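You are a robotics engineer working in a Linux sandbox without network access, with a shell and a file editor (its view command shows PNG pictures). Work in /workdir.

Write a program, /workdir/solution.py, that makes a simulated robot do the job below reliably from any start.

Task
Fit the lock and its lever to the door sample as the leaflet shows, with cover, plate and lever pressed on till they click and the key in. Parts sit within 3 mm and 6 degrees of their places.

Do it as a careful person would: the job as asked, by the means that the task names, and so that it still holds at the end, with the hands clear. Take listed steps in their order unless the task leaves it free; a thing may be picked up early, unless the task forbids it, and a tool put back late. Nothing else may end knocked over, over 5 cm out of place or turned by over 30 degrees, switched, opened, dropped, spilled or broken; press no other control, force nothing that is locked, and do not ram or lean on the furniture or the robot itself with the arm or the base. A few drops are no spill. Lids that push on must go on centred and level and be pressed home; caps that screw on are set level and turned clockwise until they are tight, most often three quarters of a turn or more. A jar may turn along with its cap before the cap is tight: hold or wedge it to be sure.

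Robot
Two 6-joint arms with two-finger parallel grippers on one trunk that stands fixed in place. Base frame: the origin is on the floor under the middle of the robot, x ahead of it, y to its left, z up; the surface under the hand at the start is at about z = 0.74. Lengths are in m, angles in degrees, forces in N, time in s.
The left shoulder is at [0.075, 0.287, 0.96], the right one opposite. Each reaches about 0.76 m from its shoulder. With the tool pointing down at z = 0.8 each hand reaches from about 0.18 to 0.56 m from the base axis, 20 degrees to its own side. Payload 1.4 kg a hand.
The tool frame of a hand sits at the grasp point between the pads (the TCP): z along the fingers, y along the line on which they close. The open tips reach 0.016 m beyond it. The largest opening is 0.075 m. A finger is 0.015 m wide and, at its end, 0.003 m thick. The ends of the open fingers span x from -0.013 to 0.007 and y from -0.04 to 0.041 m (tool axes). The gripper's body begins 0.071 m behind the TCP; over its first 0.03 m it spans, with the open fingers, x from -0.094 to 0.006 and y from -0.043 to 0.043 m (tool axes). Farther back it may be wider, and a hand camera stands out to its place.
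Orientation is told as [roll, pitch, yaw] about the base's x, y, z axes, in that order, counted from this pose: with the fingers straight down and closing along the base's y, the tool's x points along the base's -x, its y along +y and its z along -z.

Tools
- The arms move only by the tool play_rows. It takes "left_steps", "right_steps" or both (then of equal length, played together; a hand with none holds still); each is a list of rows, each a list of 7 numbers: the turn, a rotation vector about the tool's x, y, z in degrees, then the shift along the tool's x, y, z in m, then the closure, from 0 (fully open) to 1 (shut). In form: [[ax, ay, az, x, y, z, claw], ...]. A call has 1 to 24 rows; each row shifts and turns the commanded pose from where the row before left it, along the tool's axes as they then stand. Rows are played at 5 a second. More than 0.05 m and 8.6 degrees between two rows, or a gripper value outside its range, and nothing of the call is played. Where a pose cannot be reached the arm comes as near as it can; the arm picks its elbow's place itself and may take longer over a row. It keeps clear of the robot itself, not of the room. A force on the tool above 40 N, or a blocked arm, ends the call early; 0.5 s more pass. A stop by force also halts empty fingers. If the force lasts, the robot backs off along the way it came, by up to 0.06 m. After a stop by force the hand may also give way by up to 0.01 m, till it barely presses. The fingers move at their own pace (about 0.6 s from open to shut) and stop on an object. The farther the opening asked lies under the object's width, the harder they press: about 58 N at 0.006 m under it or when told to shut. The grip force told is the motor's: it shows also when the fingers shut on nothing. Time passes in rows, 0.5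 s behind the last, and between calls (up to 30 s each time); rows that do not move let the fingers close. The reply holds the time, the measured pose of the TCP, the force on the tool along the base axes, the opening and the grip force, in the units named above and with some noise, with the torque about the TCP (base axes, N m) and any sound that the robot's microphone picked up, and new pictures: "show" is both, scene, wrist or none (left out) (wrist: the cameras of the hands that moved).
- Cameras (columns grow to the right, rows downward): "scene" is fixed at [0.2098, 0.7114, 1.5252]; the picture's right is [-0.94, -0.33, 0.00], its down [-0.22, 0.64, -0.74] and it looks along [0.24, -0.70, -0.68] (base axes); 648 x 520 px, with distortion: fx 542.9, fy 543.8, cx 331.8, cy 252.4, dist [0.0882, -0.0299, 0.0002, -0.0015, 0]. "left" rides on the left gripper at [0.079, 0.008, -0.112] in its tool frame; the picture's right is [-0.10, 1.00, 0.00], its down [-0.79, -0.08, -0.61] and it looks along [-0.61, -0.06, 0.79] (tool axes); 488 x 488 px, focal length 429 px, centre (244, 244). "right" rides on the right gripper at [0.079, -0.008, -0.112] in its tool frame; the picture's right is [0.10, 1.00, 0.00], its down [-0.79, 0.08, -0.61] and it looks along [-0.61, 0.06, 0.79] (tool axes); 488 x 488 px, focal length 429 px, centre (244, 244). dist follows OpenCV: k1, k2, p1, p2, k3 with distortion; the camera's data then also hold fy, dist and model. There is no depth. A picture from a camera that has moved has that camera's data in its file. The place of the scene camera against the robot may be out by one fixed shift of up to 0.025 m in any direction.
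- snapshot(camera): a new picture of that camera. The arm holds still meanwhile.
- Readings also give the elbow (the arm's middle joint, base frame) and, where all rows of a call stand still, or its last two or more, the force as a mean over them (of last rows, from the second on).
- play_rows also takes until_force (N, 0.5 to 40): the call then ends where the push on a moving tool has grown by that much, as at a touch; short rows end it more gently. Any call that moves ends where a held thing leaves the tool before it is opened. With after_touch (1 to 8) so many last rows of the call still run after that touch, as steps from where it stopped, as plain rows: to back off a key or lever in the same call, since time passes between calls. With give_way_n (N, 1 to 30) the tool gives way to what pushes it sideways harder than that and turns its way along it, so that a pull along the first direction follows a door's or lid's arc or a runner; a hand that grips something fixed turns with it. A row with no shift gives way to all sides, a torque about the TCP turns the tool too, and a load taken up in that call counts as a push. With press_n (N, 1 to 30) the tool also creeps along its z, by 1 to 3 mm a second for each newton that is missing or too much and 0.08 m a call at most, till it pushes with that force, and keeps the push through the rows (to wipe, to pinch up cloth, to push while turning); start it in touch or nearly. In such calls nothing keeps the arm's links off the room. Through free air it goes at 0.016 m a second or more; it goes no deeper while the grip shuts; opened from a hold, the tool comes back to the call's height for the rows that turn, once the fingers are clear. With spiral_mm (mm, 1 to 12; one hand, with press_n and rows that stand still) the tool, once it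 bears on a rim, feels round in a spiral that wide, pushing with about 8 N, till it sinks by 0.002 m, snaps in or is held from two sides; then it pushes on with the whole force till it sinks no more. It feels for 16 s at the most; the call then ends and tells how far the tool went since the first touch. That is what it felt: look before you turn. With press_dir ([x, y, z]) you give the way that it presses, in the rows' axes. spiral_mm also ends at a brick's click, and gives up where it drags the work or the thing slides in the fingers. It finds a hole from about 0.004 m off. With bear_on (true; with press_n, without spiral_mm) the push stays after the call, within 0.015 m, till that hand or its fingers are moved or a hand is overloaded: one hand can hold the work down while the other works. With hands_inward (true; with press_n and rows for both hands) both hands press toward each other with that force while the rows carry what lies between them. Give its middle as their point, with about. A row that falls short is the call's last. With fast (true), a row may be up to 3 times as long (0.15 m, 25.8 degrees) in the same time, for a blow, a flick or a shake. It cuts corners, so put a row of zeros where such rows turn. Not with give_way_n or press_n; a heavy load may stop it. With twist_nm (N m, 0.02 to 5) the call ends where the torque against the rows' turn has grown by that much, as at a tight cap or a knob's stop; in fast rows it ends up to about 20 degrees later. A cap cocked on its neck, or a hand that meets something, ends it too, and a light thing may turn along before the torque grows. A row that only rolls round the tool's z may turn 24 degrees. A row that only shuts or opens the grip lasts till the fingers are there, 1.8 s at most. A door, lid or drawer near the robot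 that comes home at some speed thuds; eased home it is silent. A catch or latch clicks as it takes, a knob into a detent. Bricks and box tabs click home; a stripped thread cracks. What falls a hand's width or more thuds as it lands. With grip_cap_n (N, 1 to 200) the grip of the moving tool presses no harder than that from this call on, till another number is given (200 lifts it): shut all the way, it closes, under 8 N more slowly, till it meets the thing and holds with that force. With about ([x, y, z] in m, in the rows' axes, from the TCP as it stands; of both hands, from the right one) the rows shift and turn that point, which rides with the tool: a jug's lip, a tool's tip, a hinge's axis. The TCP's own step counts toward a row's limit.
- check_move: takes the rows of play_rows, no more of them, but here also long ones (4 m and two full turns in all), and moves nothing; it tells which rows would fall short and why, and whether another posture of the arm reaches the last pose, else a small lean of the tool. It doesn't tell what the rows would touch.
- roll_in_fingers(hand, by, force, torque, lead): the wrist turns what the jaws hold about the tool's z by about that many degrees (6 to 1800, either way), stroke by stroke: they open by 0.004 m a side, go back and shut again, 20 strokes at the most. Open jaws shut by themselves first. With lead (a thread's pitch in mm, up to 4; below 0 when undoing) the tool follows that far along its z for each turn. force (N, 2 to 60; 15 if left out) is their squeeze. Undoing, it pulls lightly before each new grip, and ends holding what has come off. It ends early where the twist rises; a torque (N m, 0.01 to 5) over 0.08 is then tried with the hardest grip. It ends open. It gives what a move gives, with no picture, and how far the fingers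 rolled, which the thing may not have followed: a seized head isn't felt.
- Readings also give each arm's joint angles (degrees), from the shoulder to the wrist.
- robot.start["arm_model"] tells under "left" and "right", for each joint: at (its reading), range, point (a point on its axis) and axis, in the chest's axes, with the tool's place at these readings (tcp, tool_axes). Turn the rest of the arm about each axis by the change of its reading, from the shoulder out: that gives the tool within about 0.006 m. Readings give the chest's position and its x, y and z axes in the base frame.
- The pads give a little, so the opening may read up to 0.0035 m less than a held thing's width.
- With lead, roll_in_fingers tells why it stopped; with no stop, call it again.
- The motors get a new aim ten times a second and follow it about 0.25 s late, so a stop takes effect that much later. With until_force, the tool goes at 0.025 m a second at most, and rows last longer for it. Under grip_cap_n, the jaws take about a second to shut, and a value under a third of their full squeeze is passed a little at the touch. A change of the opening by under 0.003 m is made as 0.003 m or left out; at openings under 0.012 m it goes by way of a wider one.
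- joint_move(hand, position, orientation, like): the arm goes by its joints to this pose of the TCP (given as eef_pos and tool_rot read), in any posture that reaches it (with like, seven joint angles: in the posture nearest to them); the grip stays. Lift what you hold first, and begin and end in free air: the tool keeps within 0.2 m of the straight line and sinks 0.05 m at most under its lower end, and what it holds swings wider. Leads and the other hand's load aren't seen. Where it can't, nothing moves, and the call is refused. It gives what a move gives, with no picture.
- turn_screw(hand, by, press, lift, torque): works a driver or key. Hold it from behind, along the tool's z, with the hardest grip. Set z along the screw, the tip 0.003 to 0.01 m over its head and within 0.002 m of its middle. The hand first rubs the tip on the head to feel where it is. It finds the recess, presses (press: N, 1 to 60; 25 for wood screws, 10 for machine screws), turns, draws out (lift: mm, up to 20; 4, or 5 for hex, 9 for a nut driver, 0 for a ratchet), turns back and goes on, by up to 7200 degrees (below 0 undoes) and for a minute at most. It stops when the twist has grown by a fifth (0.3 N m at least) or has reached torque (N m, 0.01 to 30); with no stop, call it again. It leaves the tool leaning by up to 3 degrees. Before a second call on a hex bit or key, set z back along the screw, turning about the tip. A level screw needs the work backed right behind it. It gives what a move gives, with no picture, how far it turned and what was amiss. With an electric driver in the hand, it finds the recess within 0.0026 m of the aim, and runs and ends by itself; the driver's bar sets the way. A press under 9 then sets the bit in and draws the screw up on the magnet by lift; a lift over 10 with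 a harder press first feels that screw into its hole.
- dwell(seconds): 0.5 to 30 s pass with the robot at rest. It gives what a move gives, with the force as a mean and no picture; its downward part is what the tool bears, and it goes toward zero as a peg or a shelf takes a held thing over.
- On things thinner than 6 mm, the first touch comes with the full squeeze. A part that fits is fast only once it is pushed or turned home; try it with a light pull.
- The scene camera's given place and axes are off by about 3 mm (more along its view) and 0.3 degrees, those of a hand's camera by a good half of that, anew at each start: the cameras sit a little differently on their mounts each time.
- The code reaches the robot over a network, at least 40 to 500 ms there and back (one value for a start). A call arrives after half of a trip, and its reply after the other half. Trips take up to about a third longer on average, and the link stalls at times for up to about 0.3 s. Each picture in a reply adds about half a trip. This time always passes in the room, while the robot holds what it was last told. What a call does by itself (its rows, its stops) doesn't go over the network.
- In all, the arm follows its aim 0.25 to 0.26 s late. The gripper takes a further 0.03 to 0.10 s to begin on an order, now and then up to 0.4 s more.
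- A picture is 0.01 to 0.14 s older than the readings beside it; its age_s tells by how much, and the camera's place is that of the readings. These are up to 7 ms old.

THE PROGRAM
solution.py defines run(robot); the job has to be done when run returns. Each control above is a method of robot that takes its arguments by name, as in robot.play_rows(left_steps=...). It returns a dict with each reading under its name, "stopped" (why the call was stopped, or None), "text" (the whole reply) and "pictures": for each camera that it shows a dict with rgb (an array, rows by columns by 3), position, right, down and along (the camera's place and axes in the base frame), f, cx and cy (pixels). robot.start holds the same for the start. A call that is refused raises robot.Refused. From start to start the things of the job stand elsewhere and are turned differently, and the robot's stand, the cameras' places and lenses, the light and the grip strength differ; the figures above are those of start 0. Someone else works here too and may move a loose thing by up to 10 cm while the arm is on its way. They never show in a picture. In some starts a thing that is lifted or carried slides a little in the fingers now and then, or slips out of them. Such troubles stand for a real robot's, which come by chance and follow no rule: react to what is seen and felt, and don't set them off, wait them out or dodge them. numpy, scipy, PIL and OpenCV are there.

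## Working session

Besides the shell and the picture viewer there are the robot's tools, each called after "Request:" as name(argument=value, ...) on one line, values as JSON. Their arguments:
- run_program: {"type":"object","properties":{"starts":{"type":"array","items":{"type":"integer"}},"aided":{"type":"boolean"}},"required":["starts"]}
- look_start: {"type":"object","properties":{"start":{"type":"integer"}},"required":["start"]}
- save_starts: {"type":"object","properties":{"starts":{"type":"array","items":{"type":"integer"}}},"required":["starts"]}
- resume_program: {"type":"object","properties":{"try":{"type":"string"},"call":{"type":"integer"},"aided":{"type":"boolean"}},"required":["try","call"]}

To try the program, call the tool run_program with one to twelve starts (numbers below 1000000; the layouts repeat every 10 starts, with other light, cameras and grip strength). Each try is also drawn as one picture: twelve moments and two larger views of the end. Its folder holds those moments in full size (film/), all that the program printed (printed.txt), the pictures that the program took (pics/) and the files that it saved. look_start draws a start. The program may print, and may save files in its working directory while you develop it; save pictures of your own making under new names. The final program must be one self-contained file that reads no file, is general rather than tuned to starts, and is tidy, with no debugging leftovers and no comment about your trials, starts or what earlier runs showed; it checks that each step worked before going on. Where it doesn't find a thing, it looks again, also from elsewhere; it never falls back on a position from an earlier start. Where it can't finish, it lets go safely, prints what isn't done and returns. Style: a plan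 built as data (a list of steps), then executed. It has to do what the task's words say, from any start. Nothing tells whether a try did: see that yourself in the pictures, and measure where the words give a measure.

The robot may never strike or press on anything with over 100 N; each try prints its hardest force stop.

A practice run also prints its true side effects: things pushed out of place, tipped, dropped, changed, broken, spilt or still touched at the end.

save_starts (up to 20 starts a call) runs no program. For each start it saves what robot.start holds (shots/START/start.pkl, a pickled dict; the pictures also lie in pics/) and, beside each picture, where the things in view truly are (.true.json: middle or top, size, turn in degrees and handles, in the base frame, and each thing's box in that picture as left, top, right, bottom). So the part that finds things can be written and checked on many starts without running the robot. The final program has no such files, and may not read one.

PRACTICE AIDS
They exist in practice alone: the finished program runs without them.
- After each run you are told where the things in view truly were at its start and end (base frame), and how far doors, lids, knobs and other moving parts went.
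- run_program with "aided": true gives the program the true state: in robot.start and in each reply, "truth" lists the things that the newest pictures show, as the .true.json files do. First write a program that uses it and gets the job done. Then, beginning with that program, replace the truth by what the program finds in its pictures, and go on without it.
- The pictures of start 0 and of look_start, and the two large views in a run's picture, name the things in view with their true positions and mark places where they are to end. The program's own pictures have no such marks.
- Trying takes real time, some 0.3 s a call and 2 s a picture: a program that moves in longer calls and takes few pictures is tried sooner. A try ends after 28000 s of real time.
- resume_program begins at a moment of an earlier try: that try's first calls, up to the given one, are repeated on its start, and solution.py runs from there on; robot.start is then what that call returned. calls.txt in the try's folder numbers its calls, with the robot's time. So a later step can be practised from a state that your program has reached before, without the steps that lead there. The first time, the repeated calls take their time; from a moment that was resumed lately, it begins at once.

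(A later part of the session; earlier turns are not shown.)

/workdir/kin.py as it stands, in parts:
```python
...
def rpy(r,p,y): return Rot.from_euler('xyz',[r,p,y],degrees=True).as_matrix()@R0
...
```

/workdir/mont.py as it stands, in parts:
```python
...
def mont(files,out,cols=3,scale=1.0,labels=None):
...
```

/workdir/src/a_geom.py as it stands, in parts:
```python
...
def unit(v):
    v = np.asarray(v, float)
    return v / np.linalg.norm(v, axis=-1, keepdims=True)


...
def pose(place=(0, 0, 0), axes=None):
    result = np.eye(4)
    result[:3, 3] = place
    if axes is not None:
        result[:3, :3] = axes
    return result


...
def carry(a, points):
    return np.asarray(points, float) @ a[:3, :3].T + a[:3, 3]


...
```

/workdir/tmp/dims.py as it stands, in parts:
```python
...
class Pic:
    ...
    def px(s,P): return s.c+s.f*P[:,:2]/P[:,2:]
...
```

Request:
run_program(starts=[10,11,12,13,14,15,16,17,18,19])

```text
start 10: the program ran to its end; ended at 22 s after 27 calls; force stops 0; side effects: none; picture: runs/007_start10/film.png
truly, at the start (base frame, m): mortise lock middle [0.563, 0.301, 0.771], turned -96.0 degrees; lock cylinder middle [0.272, -0.304, 0.774], turned 177.0 degrees; square spindle middle [0.561, -0.26, 0.791], turned -92.0 degrees; handle rose middle [0.631, -0.277, 0.769], turned -92.0 degrees; door key middle [0.558, -0.395, 0.772], turned -92.0 degrees; rose cover middle [0.426, 0.176, 0.745], turned -34.0 degrees; keyhole plate middle [0.38, 0.015, 0.744], turned 170.0 degrees; door lever middle [0.674, -0.398, 0.798], turned -92.0 degrees; drain grate middle [0.431, 0.485, 0.76], turned -90.0 degrees; grate rest middle [0.431, 0.485, 0.749], turned -90.0 degrees; drain frame middle [0.435, 0.615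, 0.76], turned -90.0 degrees; dip tube middle [0.535, 0.482, 0.761], turned -90.0 degrees; fittings holder middle [0.599, -0.336, 0.768], turned -92.0 degrees; trap cup middle [0.542, 0.565, 0.772], turned -90.0 degrees; lock rest middle [0.573, 0.3, 0.752], turned -96.0 degrees; lip seal middle [0.425, 0.737, 0.746], turned -90.0 degrees
truly, at the end (base frame, m): mortise lock middle [0.563, 0.301, 0.771], turned -96.0 degrees; lock cylinder middle [0.272, -0.304, 0.774], turned 177.0 degrees; square spindle middle [0.561, -0.26, 0.791], turned -92.0 degrees; handle rose middle [0.631, -0.277, 0.769], turned -92.0 degrees; door key middle [0.558, -0.395, 0.772], turned -92.0 degrees; rose cover middle [0.426, 0.176, 0.745], turned -34.0 degrees; keyhole plate middle [0.38, 0.015, 0.744], turned 170.0 degrees; door lever middle [0.674, -0.398, 0.798], turned -92.0 degrees; drain grate middle [0.431, 0.485, 0.76], turned -90.0 degrees; grate rest middle [0.431, 0.485, 0.749], turned -90.0 degrees; dip tube middle [0.535, 0.482, 0.761], turned -90.0 degrees; drain frame middle [0.435, 0.615, 0.76], turned -90.0 degrees; lock rest middle [0.573, 0.3, 0.752], turned -96.0 degrees; fittings holder middle [0.599, -0.336, 0.768], turned -92.0 degrees; trap cup middle [0.542, 0.565, 0.772], turned -90.0 degrees
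24.6623272895813

start 11: the program ran to its end; ended at 25 s after 27 calls; force stops 0; side effects: none; picture: runs/007_start11/film.png
truly, at the start (base frame, m): mortise lock middle [0.623, 0.281, 0.771], turned -62.0 degrees; lock cylinder middle [0.251, -0.301, 0.774], turned -180.0 degrees; square spindle middle [0.43, -0.368, 0.791], turned -65.0 degrees; handle rose middle [0.5, -0.352, 0.769], turned -65.0 degrees; door key middle [0.487, -0.49, 0.772], turned -65.0 degrees; rose cover middle [0.338, -0.006, 0.745], turned 15.0 degrees; keyhole plate middle [0.376, 0.243, 0.744], turned 157.0 degrees; door lever middle [0.593, -0.441, 0.798], turned -65.0 degrees; fittings holder middle [0.498, -0.419, 0.768], turned -65.0 degrees
truly, at the end (base frame, m): mortise lock middle [0.623, 0.281, 0.771], turned -62.0 degrees; lock cylinder middle [0.251, -0.301, 0.774], turned -180.0 degrees; square spindle middle [0.43, -0.368, 0.791], turned -65.0 degrees; handle rose middle [0.5, -0.352, 0.769], turned -65.0 degrees; door key middle [0.487, -0.49, 0.772], turned -65.0 degrees; keyhole plate middle [0.376, 0.243, 0.744], turned 157.0 degrees; door lever middle [0.593, -0.441, 0.798], turned -65.0 degrees; drain grate middle [0.431, 0.485, 0.76], turned -90.0 degrees; grate rest middle [0.431, 0.485, 0.749], turned -90.0 degrees; fittings holder middle [0.498, -0.419, 0.768], turned -65.0 degrees; dip tube middle [0.535, 0.482, 0.761], turned -90.0 degrees; drain frame middle [0.435, 0.615, 0.76], turned -90.0 degrees; trap cup middle [0.542, 0.565, 0.772], turned -90.0 degrees
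22.654600143432617

start 12: the program ran to its end; ended at 17 s after 27 calls; force stops 0; side effects: none; picture: runs/007_start12/film.png
truly, at the start (base frame, m): mortise lock middle [0.456, 0.195, 0.771], turned -84.0 degrees; lock cylinder middle [0.672, -0.51, 0.774], turned 144.0 degrees; square spindle middle [0.379, -0.382, 0.791], turned -72.0 degrees; handle rose middle [0.45, -0.374, 0.769], turned -72.0 degrees; door key middle [0.421, -0.51, 0.772], turned -72.0 degrees; rose cover middle [0.571, 0.201, 0.745], turned -119.0 degrees; keyhole plate middle [0.354, -0.073, 0.744], turned 92.0 degrees; door lever middle [0.532, -0.473, 0.798], turned -72.0 degrees; fittings holder middle [0.44, -0.44, 0.768], turned -72.0 degrees; lock rest middle [0.466, 0.196, 0.752], turned -84.0 degrees
truly, at the end (base frame, m): mortise lock middle [0.456, 0.195, 0.771], turned -84.0 degrees; lock cylinder middle [0.672, -0.51, 0.774], turned 144.0 degrees; square spindle middle [0.379, -0.382, 0.791], turned -72.0 degrees; handle rose middle [0.45, -0.374, 0.769], turned -72.0 degrees; door key middle [0.421, -0.51, 0.772], turned -72.0 degrees; rose cover middle [0.571, 0.201, 0.745], turned -119.0 degrees; keyhole plate middle [0.354, -0.073, 0.744], turned 92.0 degrees; door lever middle [0.532, -0.473, 0.798], turned -72.0 degrees; drain grate middle [0.431, 0.435, 0.76], turned -90.0 degrees; fittings holder middle [0.44, -0.44, 0.768], turned -72.0 degrees; grate rest middle [0.431, 0.435, 0.749], turned -90.0 degrees; lock rest middle [0.466, 0.196, 0.752], turned -84.0 degrees; dip tube middle [0.535, 0.432, 0.761], turned -90.0 degrees; drain frame middle [0.435, 0.565, 0.76], turned -90.0 degrees; trap cup middle [0.542, 0.515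, 0.772], turned -90.0 degrees
21.74286723136902

start 13: the program ran to its end; ended at 24 s after 27 calls; force stops 0; side effects: none; picture: runs/007_start13/film.png
truly, at the start (base frame, m): mortise lock middle [0.61, 0.215, 0.771], turned -94.0 degrees; lock cylinder middle [0.596, -0.238, 0.774], turned -128.0 degrees; square spindle middle [0.437, -0.283, 0.791], turned -88.0 degrees; handle rose middle [0.507, -0.295, 0.769], turned -88.0 degrees; door key middle [0.441, -0.418, 0.772], turned -88.0 degrees; rose cover middle [0.458, 0.278, 0.745], turned 146.0 degrees; keyhole plate middle [0.344, -0.101, 0.744], turned -118.0 degrees; door lever middle [0.558, -0.414, 0.798], turned -88.0 degrees; fittings holder middle [0.479, -0.356, 0.768], turned -88.0 degrees
truly, at the end (base frame, m): mortise lock middle [0.61, 0.215, 0.771], turned -94.0 degrees; lock cylinder middle [0.596, -0.238, 0.774], turned -128.0 degrees; square spindle middle [0.437, -0.283, 0.791], turned -88.0 degrees; handle rose middle [0.507, -0.295, 0.769], turned -88.0 degrees; door key middle [0.441, -0.418, 0.772], turned -88.0 degrees; rose cover middle [0.458, 0.278, 0.745], turned 146.0 degrees; keyhole plate middle [0.344, -0.101, 0.744], turned -118.0 degrees; door lever middle [0.558, -0.414, 0.798], turned -88.0 degrees; drain grate middle [0.431, 0.485, 0.76], turned -90.0 degrees; fittings holder middle [0.479, -0.356, 0.768], turned -88.0 degrees; grate rest middle [0.431, 0.485, 0.749], turned -90.0 degrees; dip tube middle [0.535, 0.482, 0.761], turned -90.0 degrees; drain frame middle [0.435, 0.615, 0.76], turned -90.0 degrees; trap cup middle [0.542, 0.565, 0.772], turned -90.0 degrees
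25.26709508895874

start 14: the program ran to its end; ended at 23 s after 27 calls; force stops 0; side effects: none; picture: runs/007_start14/film.png
truly, at the start (base frame, m): mortise lock middle [0.532, 0.235, 0.771], turned -80.0 degrees; lock cylinder middle [0.661, -0.349, 0.774], turned -145.0 degrees; square spindle middle [0.398, -0.302, 0.791], turned -100.0 degrees; handle rose middle [0.464, -0.329, 0.769], turned -100.0 degrees; door key middle [0.375, -0.436, 0.772], turned -100.0 degrees; rose cover middle [0.4, 0.372, 0.745], turned -54.0 degrees; keyhole plate middle [0.396, 0.229, 0.744], turned -138.0 degrees; door lever middle [0.49, -0.455, 0.798], turned -100.0 degrees; fittings holder middle [0.425, -0.383, 0.768], turned -100.0 degrees; lock rest middle [0.542, 0.236, 0.752], turned -80.0 degrees
truly, at the end (base frame, m): mortise lock middle [0.532, 0.235, 0.771], turned -80.0 degrees; lock cylinder middle [0.661, -0.349, 0.774], turned -145.0 degrees; square spindle middle [0.398, -0.302, 0.791], turned -100.0 degrees; handle rose middle [0.464, -0.329, 0.769], turned -100.0 degrees; door key middle [0.375, -0.436, 0.772], turned -100.0 degrees; rose cover middle [0.4, 0.372, 0.745], turned -54.0 degrees; keyhole plate middle [0.396, 0.229, 0.744], turned -138.0 degrees; door lever middle [0.49, -0.455, 0.798], turned -100.0 degrees; fittings holder middle [0.425, -0.383, 0.768], turned -100.0 degrees; drain grate middle [0.481, 0.485, 0.76], turned -90.0 degrees; grate rest middle [0.481, 0.485, 0.749], turned -90.0 degrees; lock rest middle [0.542, 0.236, 0.752], turned -80.0 degrees; dip tube middle [0.585, 0.482, 0.761], turned -90.0 degrees; drain frame middle [0.485, 0.615, 0.76], turned -90.0 degrees
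25.909433126449585

start 15: the program ran to its end; ended at 18 s after 27 calls; force stops 0; side effects: none; picture: runs/007_start15/film.png
truly, at the start (base frame, m): mortise lock middle [0.653, 0.222, 0.771], turned -105.0 degrees; lock cylinder middle [0.393, -0.405, 0.774], turned 8.0 degrees; square spindle middle [0.496, -0.378, 0.791], turned -69.0 degrees; handle rose middle [0.567, -0.366, 0.769], turned -69.0 degrees; door key middle [0.545, -0.504, 0.772], turned -69.0 degrees; rose cover middle [0.465, 0.17, 0.745], turned -71.0 degrees; keyhole plate middle [0.365, 0.09, 0.744], turned -72.0 degrees; door lever middle [0.654, -0.461, 0.798], turned -69.0 degrees; fittings holder middle [0.561, -0.433, 0.768], turned -69.0 degrees
truly, at the end (base frame, m): mortise lock middle [0.653, 0.222, 0.771], turned -105.0 degrees; lock cylinder middle [0.393, -0.405, 0.774], turned 8.0 degrees; square spindle middle [0.496, -0.378, 0.791], turned -69.0 degrees; handle rose middle [0.567, -0.366, 0.769], turned -69.0 degrees; door key middle [0.545, -0.504, 0.772], turned -69.0 degrees; rose cover middle [0.465, 0.17, 0.745], turned -71.0 degrees; keyhole plate middle [0.365, 0.09, 0.744], turned -72.0 degrees; door lever middle [0.654, -0.461, 0.798], turned -69.0 degrees; drain grate middle [0.431, 0.485, 0.76], turned -90.0 degrees; grate rest middle [0.431, 0.485, 0.749], turned -90.0 degrees; dip tube middle [0.535, 0.482, 0.761], turned -90.0 degrees; fittings holder middle [0.561, -0.433, 0.768], turned -69.0 degrees; drain frame middle [0.435, 0.615, 0.76], turned -90.0 degrees; trap cup middle [0.542, 0.565, 0.772], turned -90.0 degrees
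23.03574562072754

start 16: the program ran to its end; ended at 18 s after 27 calls; force stops 0; side effects: none; picture: runs/007_start16/film.png
truly, at the start (base frame, m): mortise lock middle [0.589, 0.288, 0.771], turned -108.0 degrees; lock cylinder middle [0.559, -0.255, 0.774], turned 136.0 degrees; square spindle middle [0.29, -0.372, 0.791], turned -62.0 degrees; handle rose middle [0.359, -0.352, 0.769], turned -62.0 degrees; door key middle [0.354, -0.491, 0.772], turned -62.0 degrees; rose cover middle [0.39, 0.169, 0.745], turned -144.0 degrees; keyhole plate middle [0.293, -0.012, 0.744], turned -53.0 degrees; door lever middle [0.457, -0.436, 0.798], turned -62.0 degrees; fittings holder middle [0.361, -0.419, 0.768], turned -62.0 degrees
truly, at the end (base frame, m): mortise lock middle [0.589, 0.288, 0.771], turned -108.0 degrees; lock cylinder middle [0.559, -0.255, 0.774], turned 136.0 degrees; square spindle middle [0.29, -0.372, 0.791], turned -62.0 degrees; handle rose middle [0.359, -0.352, 0.769], turned -62.0 degrees; door key middle [0.354, -0.491, 0.772], turned -62.0 degrees; rose cover middle [0.39, 0.169, 0.745], turned -144.0 degrees; keyhole plate middle [0.293, -0.012, 0.744], turned -53.0 degrees; door lever middle [0.457, -0.436, 0.798], turned -62.0 degrees; fittings holder middle [0.361, -0.419, 0.768], turned -62.0 degrees; drain grate middle [0.431, 0.485, 0.76], turned -90.0 degrees; grate rest middle [0.431, 0.485, 0.749], turned -90.0 degrees; dip tube middle [0.535, 0.482, 0.761], turned -90.0 degrees; drain frame middle [0.435, 0.615, 0.76], turned -90.0 degrees; lock rest middle [0.598, 0.285, 0.752], turned -108.0 degrees; trap cup middle [0.542, 0.565, 0.772], turned -90.0 degrees
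23.359009265899658

start 17: the program ran to its end; ended at 27 s after 27 calls; force stops 0; side effects: none; picture: runs/007_start17/film.png
truly, at the start (base frame, m): mortise lock middle [0.597, 0.229, 0.771], turned -115.0 degrees; lock cylinder middle [0.347, -0.343, 0.774], turned -41.0 degrees; square spindle middle [0.46, -0.303, 0.791], turned -93.0 degrees; handle rose middle [0.529, -0.322, 0.769], turned -93.0 degrees; door key middle [0.453, -0.438, 0.772], turned -93.0 degrees; rose cover middle [0.411, -0.081, 0.745], turned 86.0 degrees; keyhole plate middle [0.449, 0.173, 0.744], turned -23.0 degrees; door lever middle [0.57, -0.444, 0.798], turned -93.0 degrees; fittings holder middle [0.496, -0.38, 0.768], turned -93.0 degrees; lock rest middle [0.605, 0.225, 0.752], turned -115.0 degrees
truly, at the end (base frame, m): mortise lock middle [0.597, 0.229, 0.771], turned -115.0 degrees; lock cylinder middle [0.347, -0.343, 0.774], turned -41.0 degrees; square spindle middle [0.46, -0.303, 0.791], turned -93.0 degrees; handle rose middle [0.529, -0.322, 0.769], turned -93.0 degrees; door key middle [0.453, -0.438, 0.772], turned -93.0 degrees; rose cover middle [0.411, -0.081, 0.745], turned 86.0 degrees; keyhole plate middle [0.449, 0.173, 0.744], turned -23.0 degrees; door lever middle [0.57, -0.444, 0.798], turned -93.0 degrees; drain grate middle [0.431, 0.435, 0.76], turned -90.0 degrees; grate rest middle [0.431, 0.435, 0.749], turned -90.0 degrees; fittings holder middle [0.496, -0.38, 0.768], turned -93.0 degrees; dip tube middle [0.535, 0.432, 0.761], turned -90.0 degrees; drain frame middle [0.435, 0.565, 0.76], turned -90.0 degrees; trap cup middle [0.542, 0.515, 0.772], turned -90.0 degrees; lock rest middle [0.605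, 0.225, 0.752], turned -115.0 degrees
26.495699167251587

start 18: the program ran to its end; ended at 20 s after 27 calls; force stops 0; side effects: none; picture: runs/007_start18/film.png
truly, at the start (base frame, m): mortise lock middle [0.615, 0.307, 0.771], turned -64.0 degrees; lock cylinder middle [0.403, -0.001, 0.774], turned -40.0 degrees; square spindle middle [0.406, -0.216, 0.791], turned -98.0 degrees; handle rose middle [0.473, -0.24, 0.769], turned -98.0 degrees; door key middle [0.387, -0.349, 0.772], turned -98.0 degrees; rose cover middle [0.469, 0.435, 0.745], turned 52.0 degrees; keyhole plate middle [0.403, 0.069, 0.744], turned -110.0 degrees; door lever middle [0.503, -0.366, 0.798], turned -98.0 degrees; fittings holder middle [0.435, -0.296, 0.768], turned -98.0 degrees; lock rest middle [0.624, 0.311, 0.752], turned -64.0 degrees
truly, at the end (base frame, m): mortise lock middle [0.615, 0.307, 0.771], turned -64.0 degrees; square spindle middle [0.406, -0.216, 0.791], turned -98.0 degrees; handle rose middle [0.473, -0.24, 0.769], turned -98.0 degrees; door key middle [0.387, -0.349, 0.772], turned -98.0 degrees; rose cover middle [0.469, 0.435, 0.745], turned 52.0 degrees; door lever middle [0.503, -0.366, 0.798], turned -98.0 degrees; fittings holder middle [0.435, -0.296, 0.768], turned -98.0 degrees; drain grate middle [0.481, 0.535, 0.76], turned -90.0 degrees; grate rest middle [0.481, 0.535, 0.749], turned -90.0 degrees
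21.12980556488037

start 19: the program ran to its end; ended at 24 s after 27 calls; force stops 0; side effects: none; picture: runs/007_start19/film.png
truly, at the start (base frame, m): mortise lock middle [0.617, 0.296, 0.771], turned -73.0 degrees; lock cylinder middle [0.466, -0.273, 0.774], turned 47.0 degrees; square spindle middle [0.42, -0.342, 0.791], turned -94.0 degrees; handle rose middle [0.489, -0.362, 0.769], turned -94.0 degrees; door key middle [0.411, -0.476, 0.772], turned -94.0 degrees; rose cover middle [0.346, 0.144, 0.745], turned -120.0 degrees; keyhole plate middle [0.362, 0.005, 0.744], turned -51.0 degrees; door lever middle [0.527, -0.485, 0.798], turned -94.0 degrees; fittings holder middle [0.455, -0.419, 0.768], turned -94.0 degrees
truly, at the end (base frame, m): mortise lock middle [0.617, 0.296, 0.771], turned -73.0 degrees; lock cylinder middle [0.466, -0.273, 0.774], turned 47.0 degrees; square spindle middle [0.42, -0.342, 0.791], turned -94.0 degrees; handle rose middle [0.489, -0.362, 0.769], turned -94.0 degrees; door key middle [0.411, -0.476, 0.772], turned -94.0 degrees; rose cover middle [0.346, 0.144, 0.745], turned -120.0 degrees; keyhole plate middle [0.362, 0.005, 0.744], turned -51.0 degrees; door lever middle [0.527, -0.485, 0.798], turned -94.0 degrees; fittings holder middle [0.455, -0.419, 0.768], turned -94.0 degrees; drain grate middle [0.431, 0.485, 0.76], turned -90.0 degrees; grate rest middle [0.431, 0.485, 0.749], turned -90.0 degrees; dip tube middle [0.535, 0.482, 0.761], turned -90.0 degrees; drain frame middle [0.435, 0.615, 0.76], turned -90.0 degrees; trap cup middle [0.542, 0.565, 0.772], turned -90.0 degrees
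25.617764234542847
```

```bash
cd /workdir; python3 -c "
import pickle,mont
ims=[]
for s in (12,16,18):
  st,log=pickle.load(open(f'runs/007_start{s}/log.pkl','rb'))
  ims+=[r['pic']['rgb'][:390,:,::-1] for r in log[:10]]
mont.mont(ims,'tmp/a.png',5,0.7)
"
```

```text
(no output)
```

View /workdir/tmp/a.png

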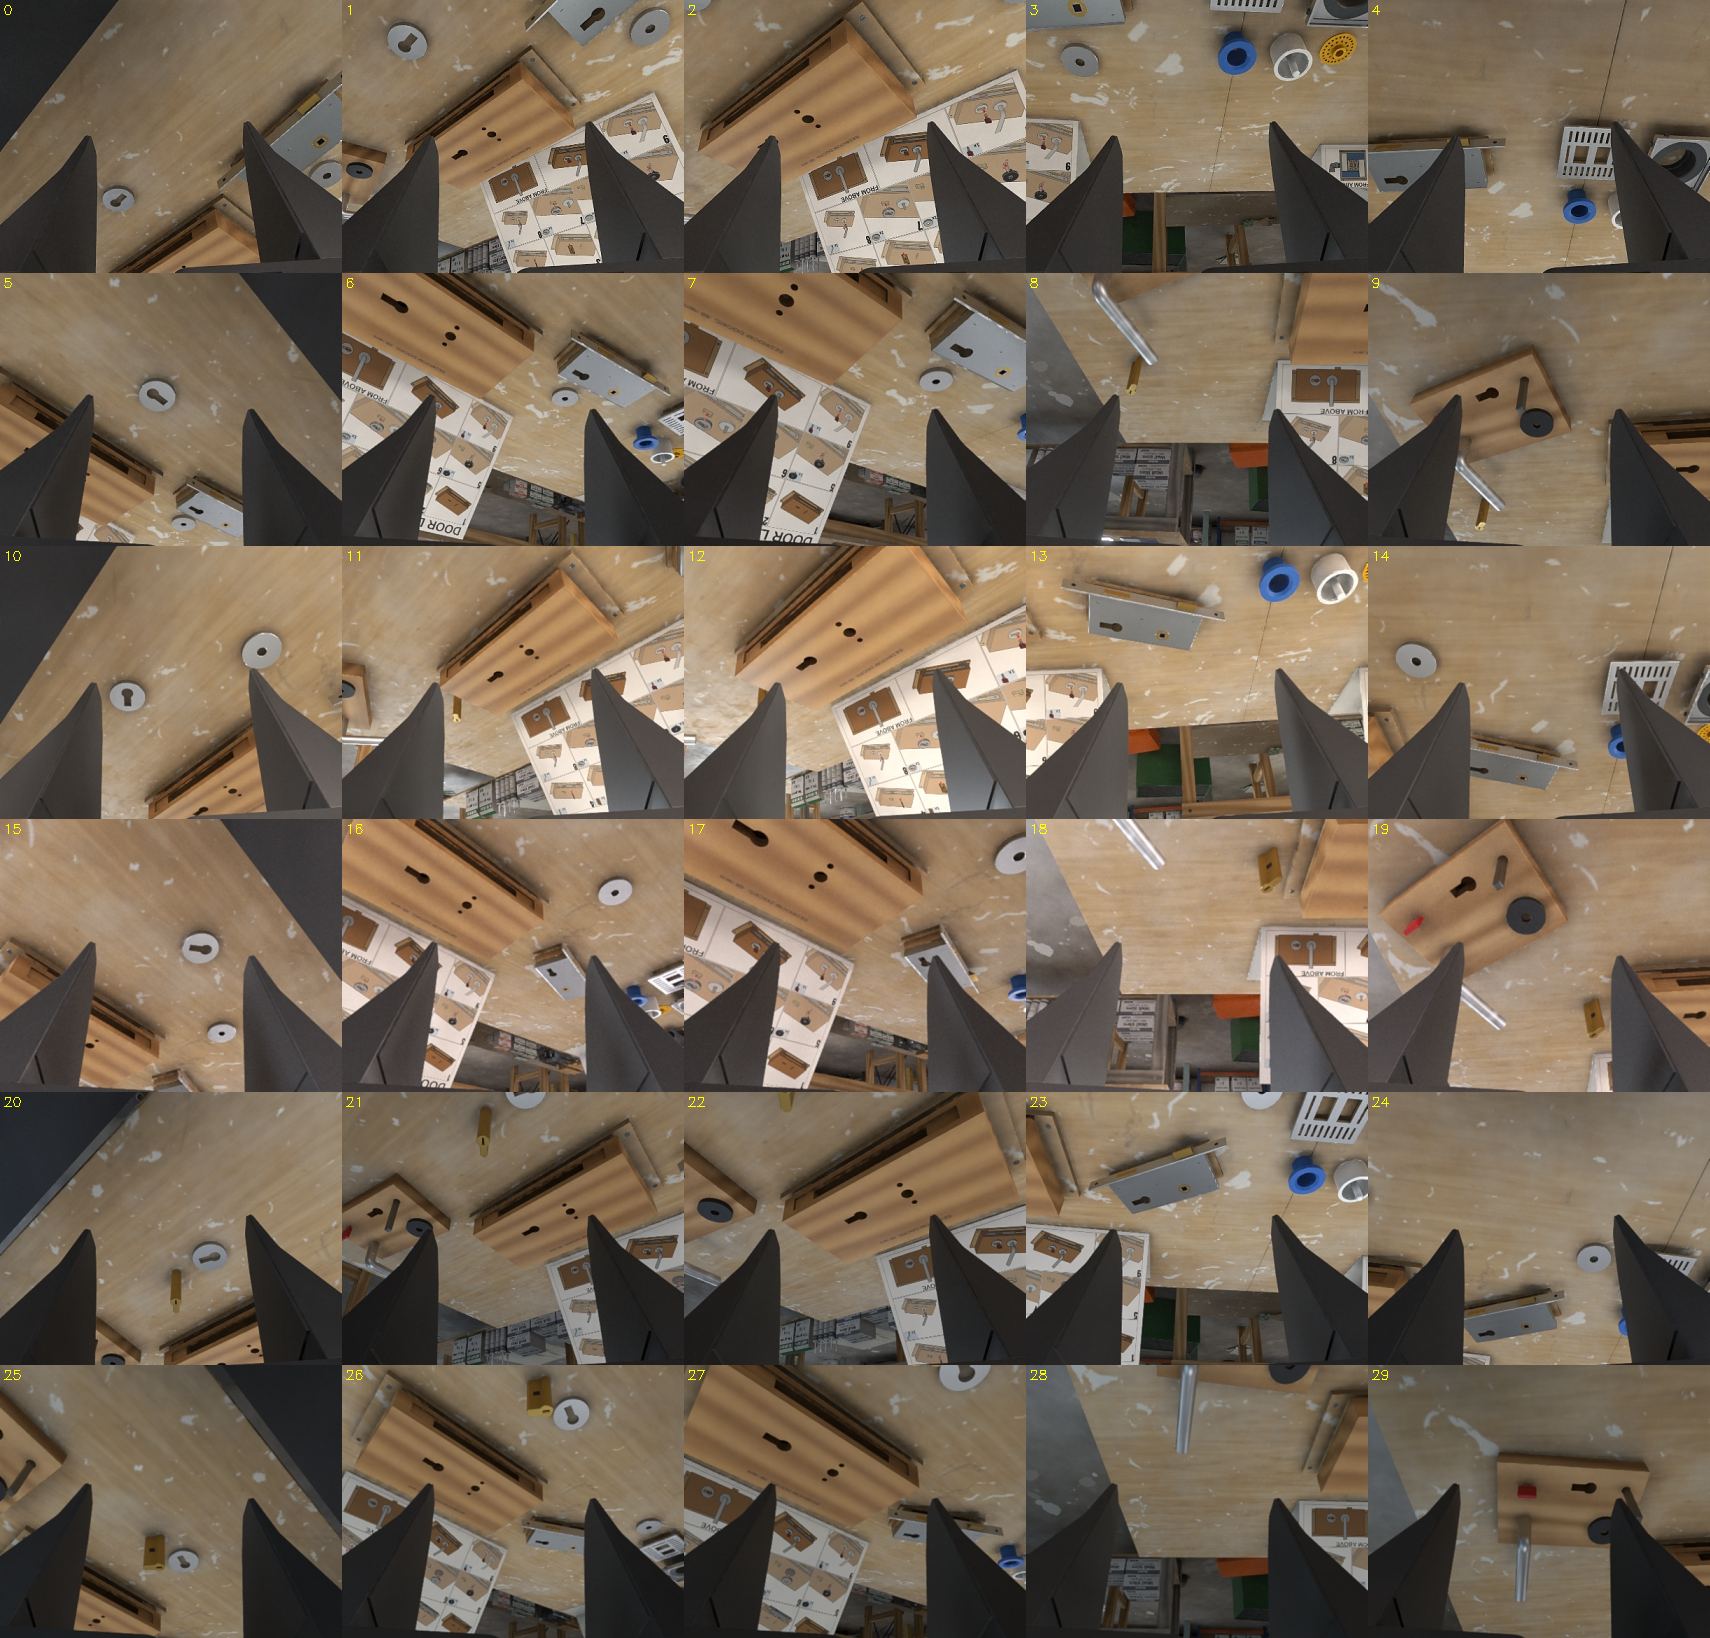

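```bash
cd /workdir
cat > tmp/fing.py <<'E'
exec(open('/workdir/tmp/dims.py').read())
from kin import rpy
st,log=pickle.load(open('runs/007_start13/log.pkl','rb'))
ims=[]
for r in (log[4],log[10],log[12]):
    p=Pic(r['pic']);T=pose(r['left_eef_pos'],rpy(*r['left_tool_rot']));C=inv(T)@p.T;w=r['left_gripper_width'];print(w,C[:3,3])
    im=cv2.resize((((p.rgb[150:,:,::-1]/255.)**.55)*255).astype('u1'),None,fx=2,fy=2,interpolation=cv2.INTER_CUBIC)
    if len(ims)==0:
      for sg in(-1,1):
        for x in range(-90,11,10):
            for z in range(-80,21,10):
                u=(p.px(carry(inv(C),[[x*MM,sg*w/2,z*MM]]))[0]+.5-[0,150])*2
                cv2.circle(im,tuple(u.astype(int)),2,(0,255,0) if x and z else (0,0,255),-1)
    ims.append(im)
mont.mont(ims,'tmp/a.png',2,1)
E
python3 tmp/fing.py
```

```text
0.0751 [ 0.07986321  0.00752583 -0.11133229]
0.0529 [ 0.07974056  0.00738989 -0.11132822]
0.0111 [ 0.07972356  0.00748843 -0.11132739]
```

View /workdir/tmp/a.png

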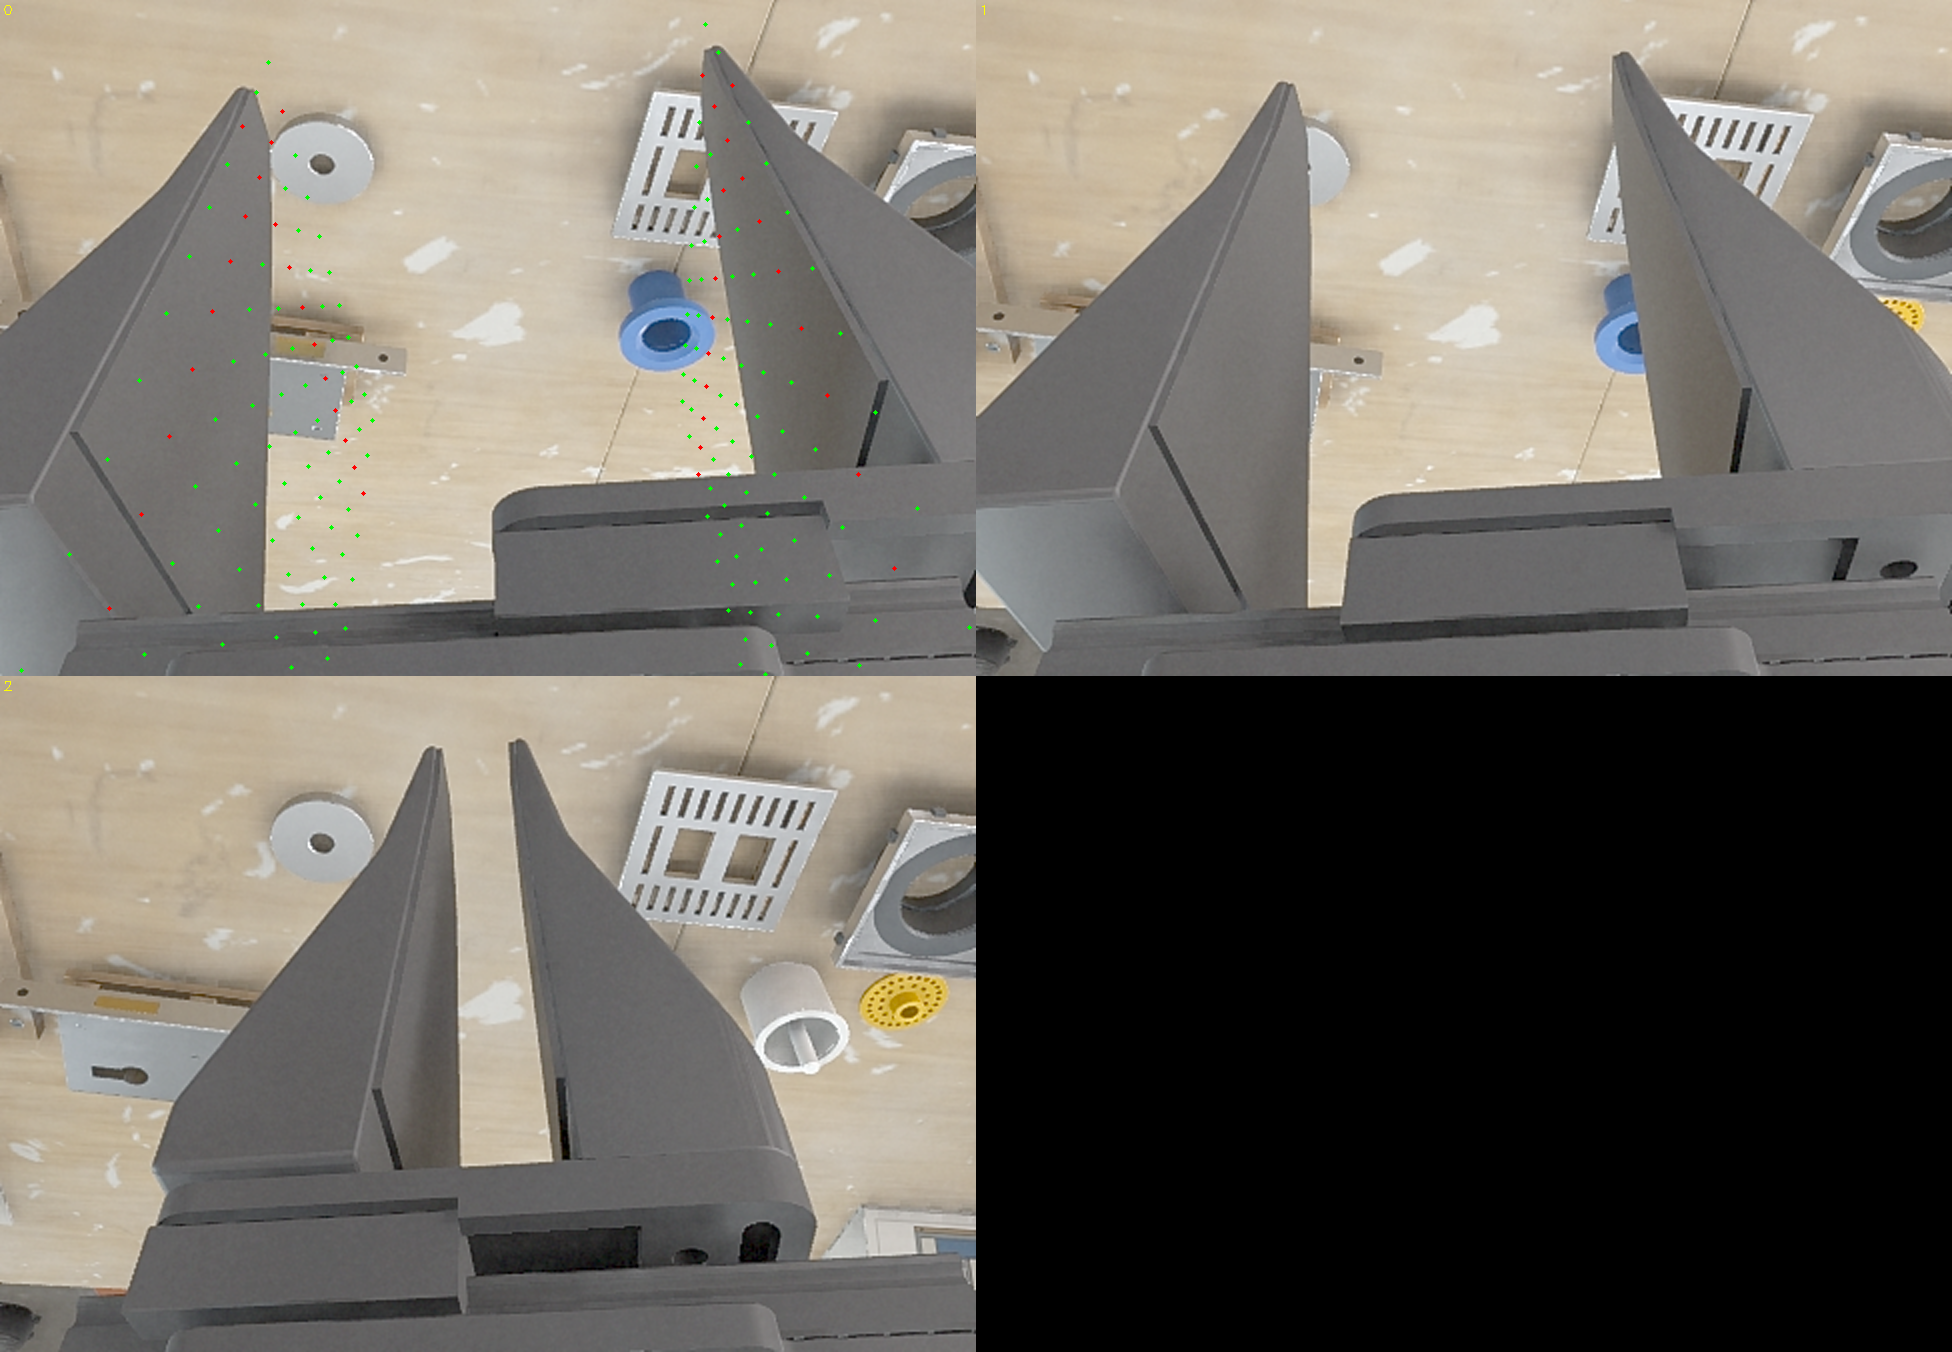

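```bash
cd /workdir; cat >> tmp/fing.py <<'E'
def ray(r,u):
    p=Pic(r['pic']);C=inv(pose(r['left_eef_pos'],rpy(*r['left_tool_rot'])))@p.T
    u=np.array(u)/2+[0,150]-.5;return C[:3,3],C[:3,:3]@np.r_[(u-p.c)/p.f,1]
def stereo(a,b,sg):
    A=[];B=[]
    for r,u in((log[4],a),(log[12],(b[0],b[1]-676))):
        o,d=ray(r,u);d=unit(d);o=o-sg*Y*r['left_gripper_width']/2;P=np.eye(3)-np.outer(d,d);A.append(P);B.append(P@o)
    return (np.linalg.lstsq(np.vstack(A),np.concatenate(B))[0]*1e3).round(1)
print('tip',stereo((247,88),(436,747),-1),stereo((714,46),(516,740),1))
print('kink',stereo((163,186),(380,845),-1),stereo((808,150),(568,838),1))
print('padbase',stereo((72,433),(373,1090),-1),stereo((884,380),(562,1078),1))
print('base',stereo((32,500),(357,1160),-1))
for u in [(255,92),(265,125),(271,150),(272,220),(270,400),(265,608)]:
    o,d=ray(log[4],u);print('far edge',((o+d*(-.0375-o[1])/d[1])*1e3).round(1))
for u in [(430,749),(380,845),(172,1105),(152,1165),(524,742),(568,838),(715,995),(765,1065),(795,1150)]:
    o,d=ray(log[12],(u[0],u[1]-676));P=(o+d*(.006-o[0])/d[0])*1e3;P[1]-=np.sign(P[1])*5.55;print('side',P.round(1))
E
python3 tmp/fing.py; python3 -c "
import cv2,mont
a=cv2.imread('shots/3/pics/000_scene.png');b=cv2.imread('runs/003_start0/film/07_10s.png');c=cv2.imread('shots/2/pics/000_scene.png')
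g=lambda i:(((i/255.)**.6)*255).astype('u1')
mont.mont([g(a[0:300,130:450]),g(c[0:200,320:540])],'tmp/a.png',2,2.2)"
```

```text
0.0751 [ 0.07986321  0.00752583 -0.11133229]
0.0529 [ 0.07974056  0.00738989 -0.11132822]
0.0111 [ 0.07972356  0.00748843 -0.11132739]
tip [ 9.5 -2.3 12.6] [ 9.8 -0.2 12.2]
kink [  8.7  -9.3 -12.5] [ 10.    6.2 -17.1]
padbase [  9.2  -5.6 -56. ] [  8.9   2.6 -55.6]
base [  9.7  -6.2 -64.2]
far edge [ 10.6 -37.5   9.3]
far edge [  4.2 -37.5   9.2]
far edge [ -0.4 -37.5   8.4]
far edge [ -8.4 -37.5  -0.7]
far edge [-25.8 -37.5 -24.4]
far edge [-42.5 -37.5 -49.1]
side [ 6.  -4.1 18. ]
side [  6.  -10.1  -9. ]
side [  6.  -28.4 -53.9]
side [  6.  -28.3 -61.2]
side [ 6.   1.1 17.7]
side [  6.    6.4 -11. ]
side [  6.   20.7 -43.3]
side [  6.   23.8 -53.5]
side [  6.   24.  -63.6]
```

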